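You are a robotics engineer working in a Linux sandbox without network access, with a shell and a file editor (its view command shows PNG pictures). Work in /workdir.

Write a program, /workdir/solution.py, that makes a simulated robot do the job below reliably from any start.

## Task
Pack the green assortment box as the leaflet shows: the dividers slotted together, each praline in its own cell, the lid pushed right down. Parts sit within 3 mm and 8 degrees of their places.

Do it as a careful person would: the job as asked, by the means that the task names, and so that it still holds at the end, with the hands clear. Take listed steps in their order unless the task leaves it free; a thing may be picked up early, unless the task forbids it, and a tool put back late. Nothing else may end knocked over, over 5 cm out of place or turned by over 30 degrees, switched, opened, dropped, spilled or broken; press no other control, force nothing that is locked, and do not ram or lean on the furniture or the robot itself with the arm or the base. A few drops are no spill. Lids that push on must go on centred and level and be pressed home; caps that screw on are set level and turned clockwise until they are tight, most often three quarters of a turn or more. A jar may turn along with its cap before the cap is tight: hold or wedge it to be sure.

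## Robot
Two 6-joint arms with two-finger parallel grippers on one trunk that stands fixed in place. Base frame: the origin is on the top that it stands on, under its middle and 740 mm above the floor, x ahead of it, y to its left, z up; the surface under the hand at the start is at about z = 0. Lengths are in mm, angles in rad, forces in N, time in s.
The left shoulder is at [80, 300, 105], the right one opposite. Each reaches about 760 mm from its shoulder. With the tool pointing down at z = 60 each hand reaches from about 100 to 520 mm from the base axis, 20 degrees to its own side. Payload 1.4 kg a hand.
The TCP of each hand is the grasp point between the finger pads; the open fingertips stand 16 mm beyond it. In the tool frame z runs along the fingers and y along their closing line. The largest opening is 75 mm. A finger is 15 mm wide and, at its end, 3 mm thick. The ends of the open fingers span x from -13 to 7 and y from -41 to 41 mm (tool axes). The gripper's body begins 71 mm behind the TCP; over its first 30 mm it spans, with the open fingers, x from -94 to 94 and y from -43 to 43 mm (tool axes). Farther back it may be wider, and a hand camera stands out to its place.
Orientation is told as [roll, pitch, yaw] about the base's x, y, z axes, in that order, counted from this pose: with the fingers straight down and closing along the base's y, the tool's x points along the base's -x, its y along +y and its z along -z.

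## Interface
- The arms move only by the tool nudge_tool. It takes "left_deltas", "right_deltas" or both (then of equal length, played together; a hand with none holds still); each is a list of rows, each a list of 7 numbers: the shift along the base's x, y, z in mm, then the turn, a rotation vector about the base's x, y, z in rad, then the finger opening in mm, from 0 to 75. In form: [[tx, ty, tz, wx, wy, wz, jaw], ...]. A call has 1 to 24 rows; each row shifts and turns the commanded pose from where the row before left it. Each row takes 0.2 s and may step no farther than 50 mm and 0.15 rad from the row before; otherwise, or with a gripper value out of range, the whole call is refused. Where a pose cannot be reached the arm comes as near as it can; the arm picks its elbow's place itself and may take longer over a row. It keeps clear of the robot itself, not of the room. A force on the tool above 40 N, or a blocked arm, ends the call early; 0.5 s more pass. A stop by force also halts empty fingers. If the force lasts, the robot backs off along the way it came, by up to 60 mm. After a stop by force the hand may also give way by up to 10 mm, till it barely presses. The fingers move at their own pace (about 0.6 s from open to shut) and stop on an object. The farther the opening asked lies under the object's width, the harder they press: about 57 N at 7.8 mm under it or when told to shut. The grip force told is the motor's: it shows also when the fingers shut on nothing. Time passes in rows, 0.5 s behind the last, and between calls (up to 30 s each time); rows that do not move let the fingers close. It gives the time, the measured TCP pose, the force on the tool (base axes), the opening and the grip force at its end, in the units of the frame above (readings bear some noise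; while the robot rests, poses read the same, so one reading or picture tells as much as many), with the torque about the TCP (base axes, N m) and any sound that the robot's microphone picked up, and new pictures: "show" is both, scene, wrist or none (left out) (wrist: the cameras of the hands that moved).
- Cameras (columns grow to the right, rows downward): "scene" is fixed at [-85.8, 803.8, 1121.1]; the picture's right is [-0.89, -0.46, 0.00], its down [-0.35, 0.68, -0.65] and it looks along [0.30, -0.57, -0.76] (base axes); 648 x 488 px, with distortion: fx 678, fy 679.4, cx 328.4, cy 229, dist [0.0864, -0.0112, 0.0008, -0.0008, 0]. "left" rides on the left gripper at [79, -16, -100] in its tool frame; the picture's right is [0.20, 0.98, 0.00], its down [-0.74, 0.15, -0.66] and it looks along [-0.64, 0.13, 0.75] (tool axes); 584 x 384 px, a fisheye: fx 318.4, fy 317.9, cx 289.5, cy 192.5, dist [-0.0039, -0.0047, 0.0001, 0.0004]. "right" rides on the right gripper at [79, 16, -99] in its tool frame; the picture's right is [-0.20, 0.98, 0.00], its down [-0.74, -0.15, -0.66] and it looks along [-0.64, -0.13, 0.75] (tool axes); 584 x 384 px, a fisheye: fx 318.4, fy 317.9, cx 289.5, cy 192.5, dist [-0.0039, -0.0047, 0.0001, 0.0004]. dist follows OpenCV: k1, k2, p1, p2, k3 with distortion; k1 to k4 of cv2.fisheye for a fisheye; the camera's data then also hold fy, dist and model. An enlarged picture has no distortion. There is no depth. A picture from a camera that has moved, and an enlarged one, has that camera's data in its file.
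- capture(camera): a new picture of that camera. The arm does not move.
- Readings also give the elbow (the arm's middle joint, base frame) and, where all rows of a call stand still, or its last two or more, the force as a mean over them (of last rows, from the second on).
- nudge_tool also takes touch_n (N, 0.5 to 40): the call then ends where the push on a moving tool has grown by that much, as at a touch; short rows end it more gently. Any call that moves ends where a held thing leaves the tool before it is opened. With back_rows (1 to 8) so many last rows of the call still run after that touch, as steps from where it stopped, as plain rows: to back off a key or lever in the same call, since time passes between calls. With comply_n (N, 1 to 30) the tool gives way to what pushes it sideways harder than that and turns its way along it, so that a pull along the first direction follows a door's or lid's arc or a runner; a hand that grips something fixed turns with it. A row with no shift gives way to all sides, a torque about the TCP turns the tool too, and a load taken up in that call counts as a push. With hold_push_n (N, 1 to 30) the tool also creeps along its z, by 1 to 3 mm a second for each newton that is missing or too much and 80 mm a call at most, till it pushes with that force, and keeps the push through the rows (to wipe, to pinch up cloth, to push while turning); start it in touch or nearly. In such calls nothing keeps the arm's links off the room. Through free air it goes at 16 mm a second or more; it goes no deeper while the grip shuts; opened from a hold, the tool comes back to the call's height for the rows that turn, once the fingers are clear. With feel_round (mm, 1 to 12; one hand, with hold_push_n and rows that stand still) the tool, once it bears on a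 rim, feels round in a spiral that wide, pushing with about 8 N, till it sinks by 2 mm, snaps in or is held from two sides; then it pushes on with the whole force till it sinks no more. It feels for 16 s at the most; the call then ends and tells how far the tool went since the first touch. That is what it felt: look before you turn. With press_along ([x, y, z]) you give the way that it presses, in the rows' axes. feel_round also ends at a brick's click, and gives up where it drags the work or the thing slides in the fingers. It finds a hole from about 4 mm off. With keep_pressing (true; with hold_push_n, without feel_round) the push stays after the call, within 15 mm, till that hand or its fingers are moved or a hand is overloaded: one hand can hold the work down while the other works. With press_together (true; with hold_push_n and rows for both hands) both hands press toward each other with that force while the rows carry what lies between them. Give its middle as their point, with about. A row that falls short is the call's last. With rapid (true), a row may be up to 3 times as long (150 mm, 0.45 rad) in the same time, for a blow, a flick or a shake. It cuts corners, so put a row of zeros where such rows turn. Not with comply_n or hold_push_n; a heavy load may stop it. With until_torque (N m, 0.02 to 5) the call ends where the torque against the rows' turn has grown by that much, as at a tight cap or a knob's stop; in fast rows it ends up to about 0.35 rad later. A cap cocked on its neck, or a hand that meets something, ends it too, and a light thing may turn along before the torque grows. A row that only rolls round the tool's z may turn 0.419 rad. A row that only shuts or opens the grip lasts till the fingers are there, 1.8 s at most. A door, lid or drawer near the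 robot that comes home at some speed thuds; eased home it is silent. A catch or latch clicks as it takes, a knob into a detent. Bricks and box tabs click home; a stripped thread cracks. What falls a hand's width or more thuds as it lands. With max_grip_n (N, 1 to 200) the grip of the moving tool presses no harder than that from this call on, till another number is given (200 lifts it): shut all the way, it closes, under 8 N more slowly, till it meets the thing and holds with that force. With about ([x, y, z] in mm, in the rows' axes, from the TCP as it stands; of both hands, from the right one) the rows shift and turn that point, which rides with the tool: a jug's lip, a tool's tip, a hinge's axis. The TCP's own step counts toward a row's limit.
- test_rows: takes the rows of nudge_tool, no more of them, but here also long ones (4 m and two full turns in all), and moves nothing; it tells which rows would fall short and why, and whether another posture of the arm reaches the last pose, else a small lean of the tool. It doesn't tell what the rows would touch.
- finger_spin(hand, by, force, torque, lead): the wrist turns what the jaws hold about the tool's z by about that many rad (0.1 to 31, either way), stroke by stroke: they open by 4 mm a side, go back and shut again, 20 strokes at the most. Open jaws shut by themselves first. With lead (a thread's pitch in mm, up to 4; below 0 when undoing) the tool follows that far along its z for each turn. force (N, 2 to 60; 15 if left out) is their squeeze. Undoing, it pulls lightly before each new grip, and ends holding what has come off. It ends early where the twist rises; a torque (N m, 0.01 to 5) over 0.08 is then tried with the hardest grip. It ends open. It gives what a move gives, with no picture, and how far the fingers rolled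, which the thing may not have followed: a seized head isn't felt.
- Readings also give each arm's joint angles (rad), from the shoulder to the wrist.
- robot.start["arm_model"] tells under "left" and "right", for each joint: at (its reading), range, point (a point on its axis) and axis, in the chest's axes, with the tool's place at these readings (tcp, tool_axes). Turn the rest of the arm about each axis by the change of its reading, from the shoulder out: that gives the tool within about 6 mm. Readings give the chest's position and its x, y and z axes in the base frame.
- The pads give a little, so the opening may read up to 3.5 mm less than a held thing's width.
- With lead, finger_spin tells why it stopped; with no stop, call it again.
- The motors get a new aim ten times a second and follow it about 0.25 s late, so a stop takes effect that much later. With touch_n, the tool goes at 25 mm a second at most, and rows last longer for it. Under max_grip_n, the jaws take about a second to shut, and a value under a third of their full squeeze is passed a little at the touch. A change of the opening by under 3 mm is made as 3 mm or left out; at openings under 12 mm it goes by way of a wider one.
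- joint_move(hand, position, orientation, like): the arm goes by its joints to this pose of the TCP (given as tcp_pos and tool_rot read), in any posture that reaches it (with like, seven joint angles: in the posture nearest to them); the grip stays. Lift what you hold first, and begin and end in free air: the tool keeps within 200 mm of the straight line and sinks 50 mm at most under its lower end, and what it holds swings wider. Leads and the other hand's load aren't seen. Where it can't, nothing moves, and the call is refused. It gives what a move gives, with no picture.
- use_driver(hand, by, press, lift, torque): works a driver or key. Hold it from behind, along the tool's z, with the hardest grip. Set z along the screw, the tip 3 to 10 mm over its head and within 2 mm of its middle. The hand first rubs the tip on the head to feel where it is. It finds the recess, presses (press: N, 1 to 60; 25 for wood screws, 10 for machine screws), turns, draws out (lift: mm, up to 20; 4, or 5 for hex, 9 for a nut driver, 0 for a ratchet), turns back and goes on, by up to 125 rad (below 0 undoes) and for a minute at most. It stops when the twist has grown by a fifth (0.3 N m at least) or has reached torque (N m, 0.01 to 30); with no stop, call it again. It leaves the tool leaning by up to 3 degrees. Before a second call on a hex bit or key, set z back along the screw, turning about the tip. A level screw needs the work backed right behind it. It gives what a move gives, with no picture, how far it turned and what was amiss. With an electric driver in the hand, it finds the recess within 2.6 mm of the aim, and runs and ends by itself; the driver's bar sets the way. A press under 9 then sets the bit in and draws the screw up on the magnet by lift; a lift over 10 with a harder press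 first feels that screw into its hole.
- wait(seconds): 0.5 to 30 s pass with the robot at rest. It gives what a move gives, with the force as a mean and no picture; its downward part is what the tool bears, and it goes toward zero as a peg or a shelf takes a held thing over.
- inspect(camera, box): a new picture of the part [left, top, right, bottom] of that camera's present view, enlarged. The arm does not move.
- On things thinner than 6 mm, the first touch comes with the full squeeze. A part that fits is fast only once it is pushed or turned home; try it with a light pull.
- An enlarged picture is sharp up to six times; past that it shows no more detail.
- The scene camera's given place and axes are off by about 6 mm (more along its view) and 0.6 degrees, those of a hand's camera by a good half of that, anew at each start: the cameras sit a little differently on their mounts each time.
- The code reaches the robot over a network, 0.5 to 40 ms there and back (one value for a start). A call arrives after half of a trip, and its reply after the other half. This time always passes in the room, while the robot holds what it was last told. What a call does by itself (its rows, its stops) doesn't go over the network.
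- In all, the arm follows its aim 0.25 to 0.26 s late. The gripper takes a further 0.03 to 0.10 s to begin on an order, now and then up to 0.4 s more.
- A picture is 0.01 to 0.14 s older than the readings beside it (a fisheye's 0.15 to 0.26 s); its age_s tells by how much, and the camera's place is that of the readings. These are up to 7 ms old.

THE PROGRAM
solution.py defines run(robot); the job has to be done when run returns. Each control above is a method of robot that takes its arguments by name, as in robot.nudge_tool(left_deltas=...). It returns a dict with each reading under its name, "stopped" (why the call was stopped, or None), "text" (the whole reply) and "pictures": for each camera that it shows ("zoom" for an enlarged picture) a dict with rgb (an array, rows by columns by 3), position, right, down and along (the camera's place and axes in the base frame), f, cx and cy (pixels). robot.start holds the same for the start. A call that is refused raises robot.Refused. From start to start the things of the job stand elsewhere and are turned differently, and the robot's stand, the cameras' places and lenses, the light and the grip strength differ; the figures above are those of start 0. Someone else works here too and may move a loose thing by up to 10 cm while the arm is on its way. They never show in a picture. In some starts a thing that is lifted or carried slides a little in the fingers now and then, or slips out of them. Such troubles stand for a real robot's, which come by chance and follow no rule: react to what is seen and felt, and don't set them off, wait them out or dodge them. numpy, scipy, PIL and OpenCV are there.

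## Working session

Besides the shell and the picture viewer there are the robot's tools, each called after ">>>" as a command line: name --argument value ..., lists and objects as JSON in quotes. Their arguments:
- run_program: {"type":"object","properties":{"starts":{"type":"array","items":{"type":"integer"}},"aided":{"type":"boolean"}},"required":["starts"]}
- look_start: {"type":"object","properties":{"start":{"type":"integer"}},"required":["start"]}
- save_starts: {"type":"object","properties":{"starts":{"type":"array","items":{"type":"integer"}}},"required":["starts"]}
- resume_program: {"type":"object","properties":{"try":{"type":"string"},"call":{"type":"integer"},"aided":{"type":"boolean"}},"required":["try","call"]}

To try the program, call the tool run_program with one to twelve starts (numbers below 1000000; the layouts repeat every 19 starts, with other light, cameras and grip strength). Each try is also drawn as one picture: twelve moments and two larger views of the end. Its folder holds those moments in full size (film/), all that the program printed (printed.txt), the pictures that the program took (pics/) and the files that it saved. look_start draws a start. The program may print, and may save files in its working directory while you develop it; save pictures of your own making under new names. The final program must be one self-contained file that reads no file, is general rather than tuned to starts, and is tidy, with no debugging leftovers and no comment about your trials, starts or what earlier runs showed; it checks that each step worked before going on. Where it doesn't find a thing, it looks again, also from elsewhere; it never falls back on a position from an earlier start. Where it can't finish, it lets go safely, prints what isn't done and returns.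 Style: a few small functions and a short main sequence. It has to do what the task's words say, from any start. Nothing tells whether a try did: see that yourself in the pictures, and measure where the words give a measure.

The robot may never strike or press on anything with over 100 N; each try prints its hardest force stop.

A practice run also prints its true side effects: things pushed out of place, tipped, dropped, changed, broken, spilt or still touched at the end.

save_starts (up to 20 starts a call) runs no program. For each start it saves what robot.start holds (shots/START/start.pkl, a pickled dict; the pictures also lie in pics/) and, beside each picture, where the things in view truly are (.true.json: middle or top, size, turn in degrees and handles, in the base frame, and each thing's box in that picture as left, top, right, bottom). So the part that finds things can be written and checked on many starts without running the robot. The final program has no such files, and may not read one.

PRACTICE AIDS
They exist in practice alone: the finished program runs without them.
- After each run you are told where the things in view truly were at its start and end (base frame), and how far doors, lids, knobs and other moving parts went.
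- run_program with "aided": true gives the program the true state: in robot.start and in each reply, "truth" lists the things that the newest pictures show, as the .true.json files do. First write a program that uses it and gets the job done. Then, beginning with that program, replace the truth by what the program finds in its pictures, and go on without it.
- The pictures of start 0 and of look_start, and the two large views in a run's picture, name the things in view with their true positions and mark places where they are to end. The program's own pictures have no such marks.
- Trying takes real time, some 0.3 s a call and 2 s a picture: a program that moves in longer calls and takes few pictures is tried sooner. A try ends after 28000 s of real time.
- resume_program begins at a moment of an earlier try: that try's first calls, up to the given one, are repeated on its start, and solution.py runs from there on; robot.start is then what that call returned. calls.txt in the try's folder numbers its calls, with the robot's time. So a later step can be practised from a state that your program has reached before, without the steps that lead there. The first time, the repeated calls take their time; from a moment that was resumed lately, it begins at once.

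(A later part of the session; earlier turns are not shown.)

```bash
cd /workdir && wc -l src/*.py && cat tmp/g3.txt | tail -40 && cat dev/g3.py
```

```text
   69 src/a_geom.py
   53 src/b_cam.py
  176 src/c_fit.py
  191 src/c_shapes.py
  201 src/d_arm.py
  321 src/e_job.py
   82 src/f_main.py
 1093 total
034_start63 425 dark pre 33.4/11.4 t 472.90 dt 1.50 dent -0.1 F 8.8 next dent -0.1 F 8.7 [-0.2 - 
034_start63 479 pist pre 35.0/11.2 t 537.80 dt 1.50 dent 0.1 F 9.5 next dent 0.1 F 9.7 [ 0.7 - 
034_start63 557 oran pre 36.0/12.0 t 616.50 dt 1.60 dent -0.2 F 6.4 next dent -0.2 F 5.6 [-0.3 
034_start63 613 viol pre 32.6/11.5 t 676.20 dt 1.60 dent 0.1 F 8.1 next dent 0.1 F 7.7 [-0.8 
034_start64 390 rasp pre 33.0/11.1 t 433.70 dt 1.60 dent 0.3 F 8.1 next dent 0.3 F 8.2 y pralin 
034_start64 470 whit pre 36.7/11.8 t 517.50 dt 1.30 dent 0.8 F 9.7 next dent 0.8 F 9.4 [ 0.6 <<<
034_start64 521 dark pre 33.8/11.8 t 572.50 dt 1.50 dent 0.0 F 7.2 next dent 0.0 F 6.1 [ 0.6 - 
034_start64 593 pist pre 35.8/12.0 t 650.00 dt 1.50 dent 0.0 F 6.2 next dent 0.0 F 6.0 [-0.2 
034_start64 645 oran pre 36.0/12.0 t 703.70 dt 1.50 dent 0.6 F 7.6 next dent 0.6 F 7.6 [-0.7 
034_start64 718 viol pre 32.9/11.8 t 772.30 dt 1.50 dent 0.1 F 6.9 next dent 0.1 F 6.8 [-0.6 
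034_start65 291 rasp pre 33.0/11.1 t 300.80 dt 1.50 dent 0.1 F 8.3 next dent 0.1 F 8.0 y pralin 
034_start65 346 whit pre 37.1/12.2 t 354.90 dt 1.30 dent 0.5 F 9.8 next dent 0.5 F 9.2 [-0.1 - 
034_start65 396 dark pre 33.5/11.5 t 405.60 dt 1.50 dent -0.4 F 4.9 next dent -0.4 F 4.6 [ 0. 
034_start65 441 pist pre 35.0/11.2 t 454.40 dt 1.30 dent -0.1 F 5.1 next dent -0.1 F 5.2 [-0.  - 
034_start65 491 oran pre 36.0/12.0 t 504.10 dt 1.50 dent -0.1 F 5.4 next dent -0.1 F 5.8 [-0.6 
034_start65 543 viol pre 33.0/11.9 t 555.10 dt 1.50 dent -0.1 F 5.9 next dent -0.1 F 6.1 [ 0.5 
034_start66 484 rasp pre 33.7/11.8 t 505.20 dt 2.10 dent 2.8 F 19.2 next dent 5.1 F 7.5 y pralin <<<
034_start66 537 whit pre 36.6/11.7 t 564.60 dt 1.50 dent 0.1 F 6.2 next dent 0.1 F 6.1 [-0.2 
034_start66 592 dark pre 34.0/12.0 t 620.00 dt 1.50 dent -0.1 F 6.8 next dent -0.1 F 7.2 [-0.4 
034_start66 644 pist pre 35.6/11.8 t 679.10 dt 1.70 dent 0.0 F 6.8 next dent 0.0 F 6.8 [-0.1 - 
034_start66 706 oran pre 36.0/12.0 t 747.00 dt 1.50 dent 0.9 F 8.4 next dent 0.9 F 8.4 [-0.4 - <<<
034_start66 771 viol pre 33.0/11.9 t 818.00 dt 1.50 dent 0.0 F 6.5 next dent 0.0 F 6.7 [ 0.6 - 
034_start67 256 rasp pre 33.0/11.1 t 287.80 dt 1.50 dent 0.1 F 8.1 next dent 0.1 F 7.7 y pralin 
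034_start67 310 whit pre 37.1/12.2 t 350.10 dt 1.50 dent -0.1 F 6.4 next dent -0.1 F 5.9 [-0.4 
034_start67 356 dark pre 33.9/11.9 t 403.80 dt 1.30 dent 0.2 F 10.8 next dent 0.2 F 10.3 [-0.3 - 
034_start67 418 pist pre 34.9/11.1 t 474.70 dt 1.60 dent 0.1 F 9.1 next dent 0.1 F 8.5 [ 0.4 - 
034_start67 478 oran pre 35.8/11.8 t 539.80 dt 1.50 dent 0.3 F 7.5 next dent 0.3 F 7.8 [ 0.  - 
034_start67 535 viol pre 33.0/11.9 t 599.70 dt 1.50 dent 0.0 F 7.0 next dent 0.0 F 6.1 [-0.2 
034_start68 279 rasp pre 33.0/11.1 t 288.60 dt 1.50 dent -0.2 F 6.1 next dent -0.2 F 6.4 y pralin 
034_start68 356 whit pre 36.7/11.8 t 364.60 dt 1.50 dent -0.1 F 7.0 next dent -0.1 F 6.8 [-0.4 - 
034_start68 411 dark pre 34.1/12.1 t 423.90 dt 1.60 dent -0.1 F 6.9 next dent -0.1 F 7.3 [ 0.2 
034_start68 463 pist pre 34.8/11.0 t 483.70 dt 1.50 dent 0.1 F 10.0 next dent -0.1 F 5.2 [-0.3 
034_start68 513 oran pre 35.9/11.9 t 539.30 dt 1.50 dent -0.2 F 5.6 next dent -0.2 F 6.0 [-0.3 
034_start68 561 viol pre 32.8/11.7 t 588.90 dt 1.50 dent 0.0 F 7.6 next dent 0.0 F 7.0 [ 0.7 - 
034_start69 291 rasp pre 33.0/11.1 t 334.50 dt 1.60 dent 0.3 F 6.8 next dent 0.3 F 7.5 y pralin 
034_start69 341 whit pre 37.0/12.1 t 392.50 dt 1.40 dent 0.5 F 9.3 next dent 0.5 F 9.0 [-0.3 
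034_start69 389 dark pre 33.4/11.4 t 447.50 dt 1.60 dent 0.2 F 7.5 next dent 0.2 F 7.1 [ 0.1 
034_start69 446 pist pre 35.7/11.9 t 513.10 dt 1.60 dent 0.1 F 6.6 next dent 0.1 F 6.7 [-0.3 - 
034_start69 500 oran pre 35.9/11.9 t 573.00 dt 1.40 dent 0.9 F 8.1 next dent 0.9 F 8.3 [ 0.5 - <<<
034_start69 545 viol pre 32.8/11.7 t 621.70 dt 1.60 dent 0.1 F 7.3 next dent 0.1 F 6.6 [ 0.3 
import pickle,sys,re,glob
for d in sorted(sum([glob.glob('/workdir/runs/%s*'%p) for p in sys.argv[1:]],[])):
    L=pickle.load(open(d+'/log.pkl','rb'))
    for l in open(d+'/full.txt'):
        m=re.match(r'\[(\d+)\] gripped (\w+) praline',l)
        if m:
            i=int(m[1]); W=dict(dark=22.0,white=24.9,raspberry=21.9,pistachio=23.8,orange=24.0,violet=21.1)[m[2]]
            o=L[i][2]; p=L[i-1][2]; nx=[x[2] for x in L[i+1:] if 'right_finger_gap' in x[2]][0]; p=[x[2] for x in L[:i] if 'right_finger_gap' in x[2]][-1]
            print(d[-11:],i,m[2][:4],'pre %.1f/%.1f'%(p['right_finger_gap'],p['right_finger_gap']-W),'t %.2f dt %.2f'%(p['time'],o['time']-p['time']),'dent %.1f F %.1f'%(W-o['right_finger_gap'],o['right_grasp_force']),'next dent %.1f F %.1f'%(W-nx['right_finger_gap'],nx['right_grasp_force']),l.split('err')[1][:8].strip(),'<<<' if W-o['right_finger_gap']>0.7 else '')
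```

```bash
cd /workdir && cat src/d_arm.py
```

```text
# ---------------------------------------------------------------- arms

PLAY = np.array([10, 28, 20, 23, 19, 15]) * 1e-3    # how far a joint's command must lead before it moves
LEAN = np.array([0, -2, -7, 1, 0, 0]) * 1e-3        # where the middle of that play lies, under the arm's weight
YIELD = np.array([.33, .55, .5, .45, .35, .42])     # the share of a short further lead that it then follows
WEIGHT = np.array([1, 1, .6, 30, 30, 50])           # mm of miss for each mm and rad
NEAR_SIDE = 290
TIP = 16


class Setback(Exception):
    """A step failed and can be tried again."""


class Trouble(Exception):
    """The job can't go on."""


class Arm:
    """One arm with its camera. All poses are in the frame of this arm's own readings."""

    def __init__(self, robot, side):
        self.robot, self.side = robot, side
        model = robot.start["arm_model"][side]
        chest = np.array(robot.start["chest position"])
        joints = [j for j, axis in enumerate(model["axis"]) if norm(axis) > 0.5]
        self.home = np.array(model["at"])[joints]
        self.limits = np.array(model["range"])[joints].T + [[0.005], [-0.005]]
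        self.pivots = np.array(model["point"])[joints] + chest
        self.axes = unit(np.array(model["axis"])[joints])
        self.home_pose = pose(model["tcp"] + chest, Rotation.from_matrix(np.array(model["tool_axes"]).T).as_rotvec())
        self.breakaway = 1.4 * PLAY + [-LEAN, LEAN]
        self.jaw, self.load, self.held, self.source = 75.0, None, None, None
        self.read(robot.start)
        self.lens = View(robot.start["pictures"][side])
        self.mount = inv(self.tool) @ self.lens.pose

    def forward(self, q):
        T, pivots, axes = np.eye(4), [], []
        for pivot, axis, angle in zip(self.pivots, self.axes, q - self.home):
            pivots.append(apply(T, pivot))
            axes.append(T[:3, :3] @ axis)
            T = T @ pose(pivot, axis * angle) @ pose(-pivot)
        T = T @ self.home_pose
        return T, np.vstack([np.cross(axes, T[:3, 3] - pivots).T, np.transpose(axes)])

    def bearing(self, point):
        return np.arctan2(*(point[:2] - self.pivots[0, :2])[::-1])

    def joints_for(self, T, spare=1.5 * PLAY):
        """Joint angles for a pose. Where a joint's range ends, the tool leans and keeps its position."""
        low, high = self.limits + [spare, -spare]
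        q = np.r_[self.bearing(T[:3, 3]) * self.axes[0, 2], self.home[1:5], self.wrist(T) * self.axes[5, 2]]
        q = np.clip(q, low, high)
        for stride in np.geomspace(0.5, 0.02, 30):
            here, jacobian = self.forward(q)
            room = np.maximum(low - q, -stride), np.minimum(high - q, stride)
            step = lsq_linear(jacobian * REACH_MM[:, None], between(here, T) * REACH_MM, room, "bvls").x
            q = q + step
            if abs(step).max() < 1e-4:
                break
        return q

    def read(self, reply):
        self.reply = reply
        turn = Rotation.from_euler("xyz", reply[self.side + "_tool_rot"]).as_rotvec()
        self.tool = pose(reply[self.side + "_tcp_pos"], turn) @ DOWN
        self.q = self.joints_for(self.tool, -5 * PLAY)
        self.gap = reply[self.side + "_finger_gap"]

    def holds(self, part, force):
        return self.reply[self.side + "_grasp_force"] > force and max(part.width - 9, 0.35) < self.gap < part.width + 3

    def nudge(self, rows, **options):
        rows = [np.r_[row, self.jaw].round(6).tolist() for row in rows]
        self.read(self.robot.nudge_tool(**{self.side + "_deltas": rows}, **options))

    def reset_aim(self):
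        """Commands the present pose outright, so that later rows count from a known aim."""
        for _ in range(4):
            self.aim = self.tool
            with suppress(self.robot.Refused):
                return self.read(self.robot.joint_move(
                    hand=self.side, position=self.reply[self.side + "_tcp_pos"],
                    orientation=self.reply[self.side + "_tool_rot"], like=self.reply[self.side + "_joint angles"]))
            self.nudge([(15, 0, 15, 0, 0, 0)])
        raise Trouble(f"the {self.side} arm is stuck")

    def play(self, path, **options):
        rows = []
        for q in path:
            T = self.forward(np.clip(q, *self.limits))[0]
            step = between(self.aim, T)
            count = int(max(norm(step[:3]) / 49, norm(step[3:]) / 0.148)) + 1
            rows += [step / count] * count
            self.aim = T
        for first in range(0, len(rows), 24):
            self.nudge(rows[first:first + 24], **options)
            halted = self.reply["stopped"] or "out of reach" in self.reply["text"]
            if halted:
                note("stopped", self)
                self.reset_aim()
            if self.load and not self.holds(self.load, 1):
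                self.load = None
                raise Setback("the fingers hold nothing")
            if halted:
                return False
        return True

    @property
    def slack(self):
        """The offset of the joints' commands at which they rest most safely."""
        return (self.breakaway[1] - self.breakaway[0]) / 2

    def travel(self, *goals, pace=28):
        """Through the poses, each joint's command leading by its play."""
        path, q = [], self.q
        for goal in goals:
            start, q = q, self.joints_for(goal)
            count = int(max(norm(self.forward(q)[1][:3] @ (q - start)) / pace, abs(q - start).max() / 0.12)) + 1
            lead = LEAN / 2 + 0.85 * PLAY * np.clip((q - start) / 0.004, -1, 1)
            path += list(np.linspace(start, q, count + 1)[1:] + lead)
        return self.play(path + [path[-1], q + LEAN])

    def settle(self, goal, within, taps=8):
        """Taps the joints toward a near pose, learning how hard a tap each one needs."""
        if norm(between(self.tool, goal) * WEIGHT) > 7:
            self.travel(goal, pace=10)
        target = self.joints_for(goal)
        for _ in range(taps):
            start, jacobian = self.q, self.forward(self.q)[1] * WEIGHT[:, None]
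            wish = (target - start) * (abs(target - start) * norm(jacobian, axis=0) > 0.4 * within)
            if norm(jacobian @ (target - start)) < within or not wish.any():
                break
            which = (wish > 0).astype(int), np.arange(6)
            tap = np.sign(wish) * (self.breakaway[which] + np.minimum(0.8 * abs(wish) / YIELD, 2 * PLAY))
            rest = self.slack + np.clip(wish, -PLAY, PLAY) / 2
            if not self.play([start + np.where(wish, tap, rest), start + rest]):
                break
            short = (0.8 * wish - (self.q - start)) * np.sign(wish) / YIELD
            self.breakaway[which] = np.clip(self.breakaway[which] + np.clip(0.35 * short, -0.15 * PLAY, 0.15 * PLAY),
                                            0.6 * PLAY, 2.3 * PLAY)

    def fly(self, goal):
        """Up clear of everything, across by the near side of the table, and down to the goal."""
        step = between(self.tool, goal)
        if norm(step[:2]) < 25 and abs(step[5]) < 0.3:
            return self.travel(goal)
        cruise = self.load.cruise if self.load else CRUISE
        path = [above(T, max(cruise - T[2, 3], 0)) for T in (self.tool, goal)]
        if abs(step[1]) > 120:
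            halfway = self.forward(np.mean([self.joints_for(T) for T in path], axis=0))[0]
            path.insert(1, flat(min(NEAR_SIDE - halfway[0, 3], 0)) @ halfway)
        return self.travel(*path, goal)

    def fingers(self, opening, squeeze=200):
        """Brings the arm to rest, then moves the fingers alone."""
        rest = self.q + self.slack
        self.play([rest])
        self.jaw = opening
        self.play([rest], max_grip_n=squeeze)

    def press(self, force):
        self.nudge(np.zeros((15, 6)), hold_push_n=force, press_along=[0, 0, -1])
        note("pressed", self.tool[:3, 3], self.reply[self.side + "_contact_force"])
        self.reset_aim()

    def wrist(self, T):
        """How far the tool at this pose is turned against the arm."""
        return (yaw_of(T @ DOWN) - self.bearing(T[:3, 3]) + np.pi) % (2 * np.pi) - np.pi

    def reach(self, spot):
        return norm(spot - self.pivots[0, :2])

    def look(self, points=None):
        """The whole view of the hand's camera, or an enlargement of the part that shows these points."""
        self.lens.pose = self.tool @ self.mount
        if points is None:
            picture = self.robot.capture(camera=self.side)["pictures"][self.side]
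        else:
            pixels = self.lens.pixels(points)
            corner = np.clip(pixels.min(0) - 25, 0, self.lens.size - 60)
            box = np.r_[corner, np.clip(pixels.max(0) + 25, corner + 60, self.lens.size)]
            picture = self.robot.inspect(camera=self.side, box=[int(v) for v in box])["pictures"]["zoom"]
        view = View(picture)
        view.pose, view.screens = self.lens.pose, [(finger_shape(self.gap), self.tool, 0.8)]
        note("look", self, view)
        return view

    def calibrate(self):
        """Finds where the camera truly sits, from where it sees the fingers."""
        self.reset_aim()
        fingers = finger_shape(self.gap)
        view = self.look(apply(self.tool, fingers.points))
        view.screens = []
        seen = best_fit(fingers, self.tool, [view], (3, 3, 3, .005, .005, .005), 0.5)
        if seen is None:
            raise Trouble(f"the {self.side} camera does not show the fingers")
        self.mount = inv(seen) @ self.tool @ self.mount
```

```bash
cd /workdir && cat src/e_job.py src/f_main.py; cat dev/m_grip.py
```

```text
# ---------------------------------------------------------------- finding things

RACK = Shape([np.vstack([ring(90, 40, -5), ring(90, 40, 3.5)])])
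FARTHEST = 380      # the hand keeps this side of the leaflet while it searches


def is_whole(view, part, T):
    """Whether the top of the divider at T is in sight and has one colour from end to end."""
    top = apply(T, np.outer([-.92, -.8, -.6, -.2, .2, .6, .8, .92], [part.shape.corners[:, 0].max(), 0, 0]) + [0, 0, 17])
    tint = np.log(sample(view.soft, view.pixels(top)) + 0.03) @ part.shape.tint
    seen = in_sight(view, top)
    return seen.sum() > 6 and np.ptp(tint[seen]) < 0.22


def turn_of_bars(view, T):
    """By how much the bars on the praline at T are turned, from the direction in which its top is striped."""
    disc = np.array([(x, y, 24) for x in range(-14, 15) for y in range(-14, 15) if np.hypot(x, y) < 15]) * [.5, .5, 1]
    top = sample(view.soft, view.pixels(apply(T, disc)))
    turns = np.radians(np.arange(-90, 90, 2))
    waves = np.exp(2j * np.pi / 4.32 * disc[:, :2] @ [np.cos(turns - 0.28), np.sin(turns - 0.28)])
    return turns[norm(waves.T @ (top - top.mean(0)), axis=1).argmax()]


def praline_poses(part, view, guesses):
    """The likeliest poses near guesses that may be turned wrongly, or may have taken its side for its top."""
    turns = [0] if part.symmetric else np.radians(np.arange(0, 360, 15))
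    starts = [flat(*share * (T - view.pose)[:2, 3]) @ T @ flat(yaw=turn)
              for T in guesses for share in (0, 0.06, 0.12) for turn in turns]
    fits = sorted((fit(part.shape, T, T, [view], LOOSE) for T in starts), key=lambda result: -result[1])
    return [T @ flat(yaw=turn_of_bars(view, T) * part.symmetric) for T, _ in fits if not part.off_colour(view, T)][:3]


def look_at(arm, part, guess, doubt=LOOSE, hunt=False):
    """The part's pose from an enlarged picture of the place where it should be, or None."""
    view = arm.look(apply(guess, part.shape.corners * (1 + 0.5 * hunt)))
    radius = np.ptp(part.shape.corners[:, 0]) / 2 + 40 + 40 * ("divider" in part.name)
    guesses = (likely_places(part, view, guess[:3, 3], radius) if hunt else []) + [guess]
    for guess in praline_poses(part, view, guesses) if hunt and "praline" in part.name else guesses:
        screens = [(other.shape, guess @ other.place, 0.5) for other in part.contents]
        screens += [(RACK, guess, 0)] * ("divider" in part.name)
        T = best_fit(part.shape, guess, [view.behind(screens)], doubt, part.enough, 40 * (part.name in ("box", "lid")))
        if T is None or part.off_colour(view, T):
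            continue
        if hunt and "divider" in part.name and not is_whole(view, part, T):
            note("not whole")
            continue
        if part.symmetric and any(other[:3, 0] @ T[:3, 0] < 0 for other in part.seen.values()):
            T = T @ HALF_TURN
        part.seen[arm.side] = T
        return T
    return None


def hover(arm, spot, height, short):
    """Stands the hand so far short of the spot, which its camera then sees between the fingers."""
    spot = np.r_[min(spot[0], FARTHEST), spot[1]]
    arm.jaw = 75
    arm.fly(flat(*spot, height, arm.bearing(spot)) @ flat(-min(short, arm.reach(spot) - 150)) @ DOWN)


def find(arm, part, hint, avoid=None):
    """Looks down on the arm's side of the table, nearest the hint first, till it has the part's pose."""
    def allowed(T):
        return (100 < T[0, 3] < FARTHEST + 190 and tilt_of(T) < 0.35 and abs(T[2, 3] - part.base) < 32
                and (avoid is None or norm(T[:2, 3] - avoid[:2, 3]) > 60))

    spots = [np.array([x, y + arm.pivots[0, 1]]) for x in (190, 270, 350) for y in (-300, -150, 0, 150, 300)]
    spots = [spot for spot in spots if 120 < arm.reach(spot) < 440 and abs(spot[1]) < 500]
    for count, spot in enumerate([hint] + sorted(spots, key=lambda spot: norm(spot - hint))):
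        hover(arm, spot, 150, 70)
        for guess in likely_places(part, arm.look(), [*spot, part.base], 200):
            if allowed(guess):
                hover(arm, guess[:2, 3], 120, 25 + 12 * (count % 3))
                T = look_at(arm, part, guess, hunt=True)
                if T is not None and allowed(T):
                    return T
    raise Trouble(f"the {part.name} is nowhere to be seen")


# ---------------------------------------------------------------- picking up

def grip_on(arm, part, T):
    """The tool's pose in the part's frame, at the grip that suits the arm best."""
    return min((flat(x, y, part.tips + TIP, yaw) @ DOWN for x, y, yaw in part.grips),
               key=lambda grip: arm.reach((T @ grip)[:2, 3]) + 300 * abs(arm.wrist(T @ grip)))


def take(arm, part, T, see=look_at):
    """Comes down on the part, looking again on the way, and grips it."""
    def again(*how):
        found = see(arm, part, T, *how)
        if found is None or found[:3, 0] @ T[:3, 0] < 0.9:
            raise Setback(f"the {part.name} no longer lies as it did")
        return found

    grip, depth = grip_on(arm, part, T), part.shape.corners[:, 2].max() - part.tips
    arm.jaw = part.width + 40
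    arm.fly(above(T @ grip, depth + 36))
    arm.reset_aim()
    T = again(LEVEL if "divider" in part.name else LOOSE, "praline" in part.name)
    arm.jaw = part.width + (9.6 if "praline" in part.name else 11)
    arm.settle(above(T @ grip, depth + 16), 2)
    arm.settle(above(T @ grip, min(depth, 10) + 5), 1.2)
    T = again(CLOSE)
    for height, within in ((min(depth, 10) + 2, 1.2), (4, 1.5), (0, 0.8)):
        arm.settle(above(T @ grip, height), within)
    miss = (inv(arm.tool) @ T @ grip)[:3, 3]
    if norm(miss) > 4:
        raise Setback(f"the fingers don't get round the {part.name}")
    arm.held, arm.source = flat(y=-miss[1]) @ inv(arm.tool) @ T, arm.tool
    arm.fingers(0, part.squeeze)
    if not arm.holds(part, 2.2):
        raise Setback(f"the fingers shut beside the {part.name}")
    arm.load = part
    note("gripped", arm, part, grip)


def lift(arm, height):
    arm.travel(above(arm.tool, 8), pace=4)
    arm.travel(above(arm.tool, height - 8), pace=15)


def let_go(arm):
    """Opens the fingers, but not so far that they are wedged between walls, and lifts them clear."""
    arm.load = None
    arm.fingers(min(arm.gap + 10, 75))
    if arm.gap < arm.jaw - 1.8:
        note("WEDGED", arm.gap, arm.jaw)
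        arm.fingers(arm.gap - 3.2)
    lift(arm, 30)


def put_back(arm):
    """Sets the load down where it was taken."""
    arm.fly(above(arm.source, 30))
    arm.travel(above(arm.source, 2), pace=4)
    let_go(arm)


def park(arm):
    arm.fly(flat(270, arm.pivots[0, 1] * 0.9, 135) @ DOWN)


# ---------------------------------------------------------------- the box

def draw_near(arm, box):
    """Pinches a wall of the box, beside an empty cell, and draws it to where both arms reach it."""
    take(arm, box, box.seen[arm.side])
    centre = (arm.tool @ arm.held)[:2, 3]
    goal = flat(*(np.clip(centre, [205, -45], [205, 45]) - centre)) @ arm.tool
    arm.travel(above(arm.tool, 4), above(goal, 4), pace=12)
    arm.settle(goal, 1.5)
    box.seen[arm.side] = arm.tool @ arm.held
    let_go(arm)


def locate_box(hands, box):
    """Finds the box with a free hand, and draws it nearer if one of the arms can't work at it."""
    free = [arm for arm in hands if arm.load is None]
    box.grips = [(x, y, yaw) for x in (0, -PITCH, PITCH) for y in (38.6, -38.6) for yaw in (0, np.pi)
                 if all(norm(part.place[:2, 3] - (x, y)) > 25 for part in box.contents) and (x == 0 or box.contents)]
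    for arm in hands:
        park(arm)
    for tries_left in (2, 1, 0):
        B = find(free[0], box, box.seen.get(free[0].side, flat(260))[:2, 3])
        box.seen = {arm.side: B for arm in hands}
        park(free[0])
        if max(arm.reach(B[:2, 3]) for arm in hands) < 392 or not (box.grips and tries_left):
            return
        arm = min(free, key=lambda arm: arm.reach(B[:2, 3]))
        draw_near(arm, box)
        box.seen[free[0].side] = box.seen[arm.side]
        park(arm)


def watch(arm, box, turn):
    """Stands the hand beside the box so that its camera sees it from the side."""
    centre, way = box.seen[arm.side][:2, 3], -np.sign(arm.pivots[0, 1])
    arm.jaw = 75
    arm.fly(flat(*centre, 0, (2 - 0.15 * (turn % 3)) * way) @ flat(-220, 50 * way, 115 + 12 * (turn % 3))
            @ pose(turn=(0, -0.5, 0)) @ flat(yaw=-way * np.pi / 2) @ DOWN)
    if look_at(arm, box, box.seen[arm.side], np.multiply(1.5, LOOSE)) is None:
        raise Setback("the watching hand does not see the box")


def gauge(hands, box, part, T, doubt):
    """Pose of the part in the box's frame, near T, from both hands' cameras; None if they don't show it.

    Each camera is placed by the larger of the two things, then the smaller is fitted to both pictures."""
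    arm, poses = hands[0], {box: np.eye(4), **{other: other.place for other in box.contents}, part: T}
    large, small = (part, box) if part.name == "lid" else (box, part)
    fingers = inv(box.seen[arm.side]) @ arm.tool

    def all_but(thing):
        return [(other.shape, at, 0.7) for other, at in poses.items() if other is not thing]

    views = {}
    for hand in hands:
        B = box.seen[hand.side]
        view = hand.look(apply(B, np.vstack([box.shape.corners, apply(T, part.shape.corners)]))).relative_to(B)
        view.screens += [(finger_shape(arm.gap), fingers, 2)] * (hand is not arm)
        found = best_fit(large.shape, poses[large], [view.behind(all_but(large))], LOOSE, large.enough, 16)
        if found is None:
            note("inbox", arm, part, None)
            return None
        shift = poses[large] @ inv(found)
        views[hand] = view.relative_to(inv(shift))
        if hand is arm:
            fingers = shift @ fingers
        if small is box or hand is arm and arm.load:
            poses[small] = shift @ (T if small is part else np.eye(4))
    found = best_fit(small.shape, poses[small], [view.behind(all_but(small)) for view in views.values()],
                     doubt if small is part else STANDING, 0.28 if arm.load is small else 0.4)
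    if found is None:
        note("inbox", arm, part, None)
        return None
    poses[small] = found
    for hand, view in views.items():
        box.seen[hand.side] = hand.lens.pose @ inv(view.pose) @ poses[box]
    T = inv(poses[box]) @ poses[part]
    if arm.load:
        arm.held = inv(arm.tool) @ box.seen[arm.side] @ T
    note("inbox", arm, part, T)
    return T


def misfit(part, T, goal):
    """How far the part's underside is beside the goal and above it, at the worst corner."""
    corners = part.shape.corners[part.shape.corners[:, 2] < 1]
    off = apply(T, corners) - apply(goal, corners)
    return norm(off[:, :2], axis=1).max(), off[:, 2].max()


def carried(arm, box):
    """The pose of the hand's load in the box's frame."""
    return inv(box.seen[arm.side]) @ arm.tool @ arm.held


def tool_for(arm, box, height):
    """The tool's pose that holds its load so high over its place."""
    return box.seen[arm.side] @ above(arm.load.place, height) @ inv(arm.held)


def carry_over(arm, box):
    """Brings the load over its place, whichever way round suits the wrist."""
    part = arm.load
    lift(arm, 40)
    if abs(arm.wrist(tool_for(arm, box, 0))) > np.pi / 2:
        if part.symmetric:
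            part.place = part.place @ HALF_TURN
        elif not any("praline" in other.name for other in box.contents if other is not part):
            box.seen = {side: B @ HALF_TURN for side, B in box.seen.items()}
    arm.fly(tool_for(arm, box, 42))
    arm.reset_aim()


def lower_in(hands, box, stage):
    """Lines the load up over its place and lowers it in stages, starting anew where it catches."""
    arm, part = hands[0], hands[0].load

    def level():
        return max(part.stages[stage][0], part.clear - inv(arm.held)[2] @ [0, 0, TIP, 1])

    for _ in range(20):
        T = gauge(hands, box, part, carried(arm, box), SAGGING if part.clear and stage else PINCHED)
        if T is None:
            raise Setback(f"the cameras don't show the {part.name} over the box")
        now, (side, up) = T[2, 3] - FLOOR, misfit(part, T, above(part.place, level()))
        note("stage", stage, side, up)
        if up > (4 if part.clear else 2.2) or side > part.astray:
            stage = 0
        elif side < part.stages[stage][1] and not (part.clear and stage and now < level() - 1.2):
            if stage == len(part.stages) - 1:
                return
            stage += 1
        within = np.clip(0.7 * part.stages[stage][1], 0.55, 0.8 if stage < 2 else 1.2)
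        if stage == 0 and not 18 < now < 26:
            arm.settle(tool_for(arm, box, 25 if now > 26 else 21), 1.5)
        elif stage > 0:
            for height in np.linspace(now, level(), 2 + int(abs(now - level()) / (6 if part.clear else 2.6)))[1:-1]:
                arm.settle(tool_for(arm, box, height), 1.5 if part.clear else within, 4)
        arm.settle(tool_for(arm, box, level()), within, 4 if stage else 8)
    raise Setback(f"the {part.name} does not go in")


def put_in(hands, box, force):
    """Takes the load to its place, seats it and lets go."""
    arm, part = hands[0], hands[0].load
    side, up = misfit(part, carried(arm, box), part.place)
    inside = side < part.astray and up < 14
    if not inside:
        carry_over(arm, box)
    lower_in(hands, box, len(part.stages) - 1 if inside else 0)
    if part.name == "lid":
        for height in np.arange(carried(arm, box)[2, 3] - FLOOR - 3, 1, -3):
            arm.settle(tool_for(arm, box, height), 1.2, 3)
        arm.press(force)
    elif "divider" in part.name:
        arm.travel(tool_for(arm, box, -3), pace=3)
    let_go(arm)


def look_in(hands, box, part):
    """The pose in which the part lies at its place in the box, or None."""
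    arm = hands[0]
    for aside in (0, 12):
        T = box.seen[arm.side] @ part.place
        arm.jaw = 75
        arm.fly(above(T @ grip_on(arm, part, T), 45 + aside) @ flat(-aside, aside))
        T = gauge(hands, box, part, part.place, part.resting)
        if T is not None:
            return T
    return None


def sits(part, T, within):
    """Whether the part is down in its place, within so many mm and the like turn."""
    off = six_of(inv(part.place) @ T)
    return norm(off[:2]) < within and np.degrees(norm(off[3:])) < within * 8 / 3 and off[2] < within * 0.6


# ---------------------------------------------------------------- the job

def fetch(hands, box, part, T, hint):
    """Takes hold of the part: where it lies askew in the box, or else where the search finds it."""
    arm = hands[0]

    def see(arm, part, T, *_):
        T = gauge(hands, box, part, inv(box.seen[arm.side]) @ T, part.resting)
        return T if T is None else box.seen[arm.side] @ T

    B = box.seen[arm.side]
    where = find(arm, part, hint, B if "divider" in part.name else None) if T is None else B @ T
    if norm(where[:2, 3] - B[:2, 3]) < 75:
        part.tips = max(part.tips, part.clear)
    take(arm, part, where, look_at if T is None else see)


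def pack(hands, box, part, ready):
    """Fetches the part and puts it in, till the pictures show it in its place."""
    arm, puts = hands[0], 2 * (part in box.contents)
    hint = np.array([280, 0.85 * arm.pivots[0, 1]])
    for attempt in range(10):
        try:
            if not ready:
                locate_box(hands, box)
                watch(hands[1], box, attempt)
                ready = True
            if arm.load is None:
                T = look_in(hands, box, part) if part in box.contents else None
                if T is not None and sits(part, T, min(1.8 + 0.35 * puts, 3)):
                    return
                box.contents = [other for other in box.contents if other is not part]
                fetch(hands, box, part, T, hint)
            put_in(hands, box, 28 + 2 * min(puts, 1))
            box.contents.append(part)
            puts += 1
        except Setback as setback:
            note("RETRY", setback, arm.tool[:3, 3])
            for hand in hands:
                with suppress(Setback):
                    lift(hand, 30) if hand.load else let_go(hand)
            if ready and arm.load is None:
                hint = arm.tool[:2, 3]
            if ready and norm(arm.tool[:2, 3] - box.seen[arm.side][:2, 3]) < 75:
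                ready = False
                if arm.load is None and part not in box.contents:
                    box.contents.append(part)
    raise Trouble(f"the {part.name} does not get into its place")


def steps(left, right):
    """The leaflet's order, with the hand that packs and the hand that watches. The pralines get a second look."""
    dividers = [make_divider(True, flat(z=FLOOR))] + [make_divider(False, flat(x, 0, FLOOR, np.pi / 2))
                                                      for x in (-PITCH / 2, PITCH / 2)]
    pralines = [make_praline(kind, flat(column * PITCH, row * PITCH / 2, FLOOR)) for kind, column, row in (
        ("raspberry", 1, 1), ("white", 0, 1), ("dark", -1, 1), ("pistachio", -1, -1), ("orange", 0, -1), ("violet", 1, -1))]
    return ([((left, right), part) for part in dividers] + [((right, left), part) for part in pralines + pralines[:-1]]
            + [((left, right), make_lid())])


def run(robot):
    left, right, box = Arm(robot, "left"), Arm(robot, "right"), make_box()
    todo, last_hands = steps(left, right), None
    try:
        left.calibrate()
        right.calibrate()
        while todo:
            hands, part = todo[0]
            note("STEP", part.name)
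            pack(hands, box, part, ready=hands == last_hands)
            todo, last_hands = todo[1:], hands
        print("Done: the box is packed and closed.")
    except (Trouble, robot.Refused) as trouble:
        missing = dict.fromkeys(part.name for _, part in todo if part is todo[0][1] or part not in box.contents)
        print(f"Stopped, since {trouble}. Not done: {', '.join(missing)}.")
    for arm in (left, right):
        with suppress(Setback, robot.Refused):
            if arm.load:
                put_back(arm)
            park(arm)


def run(robot):
    arm = Arm(robot, "right"); arm.calibrate()
    def go(jaws, **k):
        return robot.nudge_tool(right_deltas=[[0, 0, 0, 0, 0, 0, float(j)] for j in jaws], **k)
    M = [(4, 8)] * 5
    k0 = int(abs(robot.start['right_tcp_pos'][2]) * 10) % 5
    for k, kind in enumerate(("raspberry", "white", "dark", "orange", "violet")):
        part = make_praline(kind, np.eye(4)); w = part.width
        n, cap = M[(k + k0) % 5]
        T = find(arm, part, np.array([280, -255.]))
        real = arm.fingers
        class Stop(Exception): pass
        def stop(*a): raise Stop
        arm.fingers = stop
        try: take(arm, part, T)
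        except Stop: pass
        except Setback: arm.fingers = real; lift(arm, 30); continue
        arm.fingers = real
        out = []
        dents = 0
        for i in range(16):
            g0 = go([w + 10.5 + RANDOM.uniform(-1.53, 1.53)], max_grip_n=200)['right_finger_gap']
            o = o2 = go([0], max_grip_n=cap)
            o2 = go([0] * 2)
            if i in (0, 8):
                for _ in range(12): o3 = go([0] * 24); robot.wait(seconds=3)
                out.append('[hold %.1f/%.0f]' % (o3['right_finger_gap'] - w, o3['right_grasp_force']))
            g, f = o2['right_finger_gap'], o2['right_grasp_force']
            out.append('%.1f>%.1f/%.0f%s%s' % (g0 - w, g - w, f, 'S' * bool(o['stopped'] or o2['stopped']), '(%.0f)' % o['right_grasp_force'] * (o['right_grasp_force'] > f + 3)))
            dents += g - w + min(f, 8) / 6 < -1.7
            if dents > 1: break
        print('one:', cap, kind[:4], len(out)); print('cyc', n, cap, kind, ' '.join(out))
        go([w + 11] * 3, max_grip_n=200); arm.jaw = w + 11; arm.reset_aim(); lift(arm, 30)
```

```bash
cd /workdir && cat > dev/g4.py <<'EOF'
import pickle,sys
import numpy as np
for d,i in (('034_start47',530),('034_start62',667),('034_start66',484),('034_start66',537),('034_start66',592)):
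    L=pickle.load(open('/workdir/runs/%s/log.pkl'%d,'rb'))
    print('=====',d)
    for k in range(i-1,i+2):
        n,a,r=L[k]
        print(k,n,{x:(np.round(v,3).tolist() if 'deltas' in x else v) for x,v in a.items()} if k<=i else '')
        print('   ',r.get('text','')[:700].replace('\n',' | ') if k==i else (r.get('time'),r.get('right_finger_gap'),r.get('right_grasp_force')))
EOF
python3 dev/g4.py
```

```text
===== 034_start47
529 nudge_tool {'right_deltas': [[0.404, -0.23, 0.107, -0.001, -0.001, -0.001, 33.6]]}
    (584.1, 34.0, 0.1)
530 nudge_tool {'right_deltas': [[0.0, 0.0, 0.0, 0.0, 0.0, 0.0, 0.0]], 'max_grip_n': 8}
    time: 586.5 | left_tcp_pos: [250.4, 181.4, 117.2] | left_tool_rot: [-0.491, 0.0, -0.422] | left_contact_force: [0.7, -0.9, 0.3] | left_mean force: [0.18, -0.05, 0.15] | left_wrist_torque: [0.03, 0.05, 0.01] | left_finger_gap: 74.6 | left_grasp_force: 0.0 | left_joint angles: [0.244, 0.028, 0.0, 1.908, 1.302, 1.089, -0.202] | left_elbow: [87.0, 293.1, 369.0] | right_tcp_pos: [341.2, -345.5, 35.6] | right_tool_rot: [0.072, -0.005, -1.056] | right_contact_force: [-1.2, 0.9, 0.7] | right_mean force: [-1.57, 1.07, -0.35] | right_wrist_torque: [0.01, -0.01, -0.01] | right_finger_gap: 19.3 | right_grasp_force: 8.6 | right_joint angles: [-0.295, 0.175, 0.0, 2.0, 0.915, 1.522, 0.763] | right_elbow: [123.0, -318.9, 364.9] | right joints a
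531 nudge_tool 
    (588.0, 19.0, 7.6)
===== 034_start62
666 nudge_tool {'right_deltas': [[-0.462, -0.637, -1.555, -0.001, 0.003, 0.0, 32.6]]}
    (801.7, 32.5, 0.1)
667 nudge_tool {'right_deltas': [[0.0, 0.0, 0.0, 0.0, 0.0, 0.0, 0.0]], 'max_grip_n': 8}
    time: 803.7 | left_tcp_pos: [190.0, 287.9, 140.4] | left_tool_rot: [-0.426, -0.066, -0.113] | left_contact_force: [0.0, 0.3, 1.2] | left_mean force: [0.01, -0.07, -0.12] | left_wrist_torque: [0.05, -0.01, -0.01] | left_finger_gap: 74.8 | left_grasp_force: 0.1 | left_joint angles: [-0.297, -0.323, 0.0, 2.084, 1.501, 1.155, -0.449] | left_elbow: [-1.2, 280.8, 355.1] | right_tcp_pos: [273.7, -140.4, 34.6] | right_tool_rot: [-0.015, -0.023, 1.225] | right_contact_force: [0.6, -0.8, 0.3] | right_mean force: [-0.04, -0.18, -0.36] | right_wrist_torque: [-0.03, 0.01, -0.01] | right_finger_gap: 18.0 | right_grasp_force: 20.7 | right_joint angles: [0.723, 0.161, 0.0, 2.014, 0.939, 1.574, -0.503] | right_elbow: [106.9, -259.2, 365.9] | rig
668 nudge_tool 
    (805.2, 17.8, 6.8)
===== 034_start66
483 nudge_tool {'right_deltas': [[0.384, -0.36, -0.167, -0.0, -0.0, 0.0, 33.4]]}
    (505.2, 33.7, 0.0)
484 nudge_tool {'right_deltas': [[0.0, 0.0, 0.0, 0.0, 0.0, 0.0, 0.0]], 'max_grip_n': 8}
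    time: 507.3 | left_tcp_pos: [248.9, 187.9, 115.8] | left_tool_rot: [-0.484, 0.011, -0.417] | left_contact_force: [-1.7, -0.3, -0.9] | left_mean force: [-1.23, -0.08, -0.4] | left_wrist_torque: [0.1, 0.02, 0.05] | left_finger_gap: 74.9 | left_grasp_force: 0.1 | left_joint angles: [0.225, 0.024, 0.0, 1.918, 1.309, 1.1, -0.215] | left_elbow: [85.8, 293.9, 368.9] | right_tcp_pos: [338.7, -407.4, 35.9] | right_tool_rot: [0.066, -0.033, -0.759] | right_contact_force: [0.0, 0.2, -0.7] | right_mean force: [-0.13, 0.37, -0.18] | right_wrist_torque: [-0.01, -0.01, 0.02] | right_finger_gap: 19.1 | right_grasp_force: 19.2 | right_joint angles: [-0.443, 0.264, 0.0, 1.881, 0.944, 1.518, 0.316] | right_elbow: [140.1, -338.2, 359.9] | right joi
485 nudge_tool 
    (508.8, 16.8, 7.5)
===== 034_start66
536 nudge_tool {'right_deltas': [[0.601, -0.133, -0.604, 0.002, -0.004, 0.001, 36.5]]}
    (564.6, 36.6, 0.1)
537 nudge_tool {'right_deltas': [[0.0, 0.0, 0.0, 0.0, 0.0, 0.0, 0.0]], 'max_grip_n': 8}
    time: 566.1 | left_tcp_pos: [249.4, 187.4, 116.0] | left_tool_rot: [-0.487, 0.007, -0.419] | left_contact_force: [0.3, 0.1, -0.2] | left_mean force: [0.22, -0.1, 0.48] | left_wrist_torque: [0.07, 0.03, 0.03] | left_finger_gap: 74.9 | left_grasp_force: 0.1 | left_joint angles: [0.225, 0.024, 0.0, 1.916, 1.309, 1.096, -0.218] | left_elbow: [85.8, 293.9, 368.9] | right_tcp_pos: [273.4, -279.1, 31.7] | right_tool_rot: [0.021, -0.077, 0.909] | right_contact_force: [2.1, -0.7, -0.3] | right_mean force: [0.93, -0.05, -0.5] | right_wrist_torque: [0.02, -0.01, 0.0] | right_finger_gap: 24.8 | right_grasp_force: 6.2 | right_joint angles: [0.183, -0.07, 0.0, 2.26, 0.906, 1.504, -0.726] | right_elbow: [62.0, -299.9, 368.0] | right joints all
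538 nudge_tool 
    (567.6, 24.8, 6.1)
===== 034_start66
591 nudge_tool {'right_deltas': [[-1.071, -0.112, -0.267, 0.001, 0.003, -0.0, 33.6]]}
    (620.0, 34.0, 0.0)
592 nudge_tool {'right_deltas': [[0.0, 0.0, 0.0, 0.0, 0.0, 0.0, 0.0]], 'max_grip_n': 8}
    time: 621.5 | left_tcp_pos: [249.4, 187.1, 115.9] | left_tool_rot: [-0.489, 0.005, -0.421] | left_contact_force: [0.1, 0.3, 0.1] | left_mean force: [-0.02, -0.01, 0.27] | left_wrist_torque: [0.07, 0.05, 0.04] | left_finger_gap: 74.9 | left_grasp_force: 0.1 | left_joint angles: [0.225, 0.024, 0.0, 1.918, 1.307, 1.093, -0.22] | left_elbow: [85.8, 293.9, 368.9] | right_tcp_pos: [339.4, -344.8, 34.6] | right_tool_rot: [0.07, -0.005, -1.054] | right_contact_force: [1.7, -0.8, 0.1] | right_mean force: [1.42, -0.51, -0.17] | right_wrist_torque: [0.01, 0.01, 0.04] | right_finger_gap: 22.1 | right_grasp_force: 6.8 | right_joint angles: [-0.293, 0.168, 0.0, 2.011, 0.911, 1.524, 0.761] | right_elbow: [121.9, -319.0, 364.9] | right joints a
593 nudge_tool 
    (623.0, 22.1, 7.2)
```

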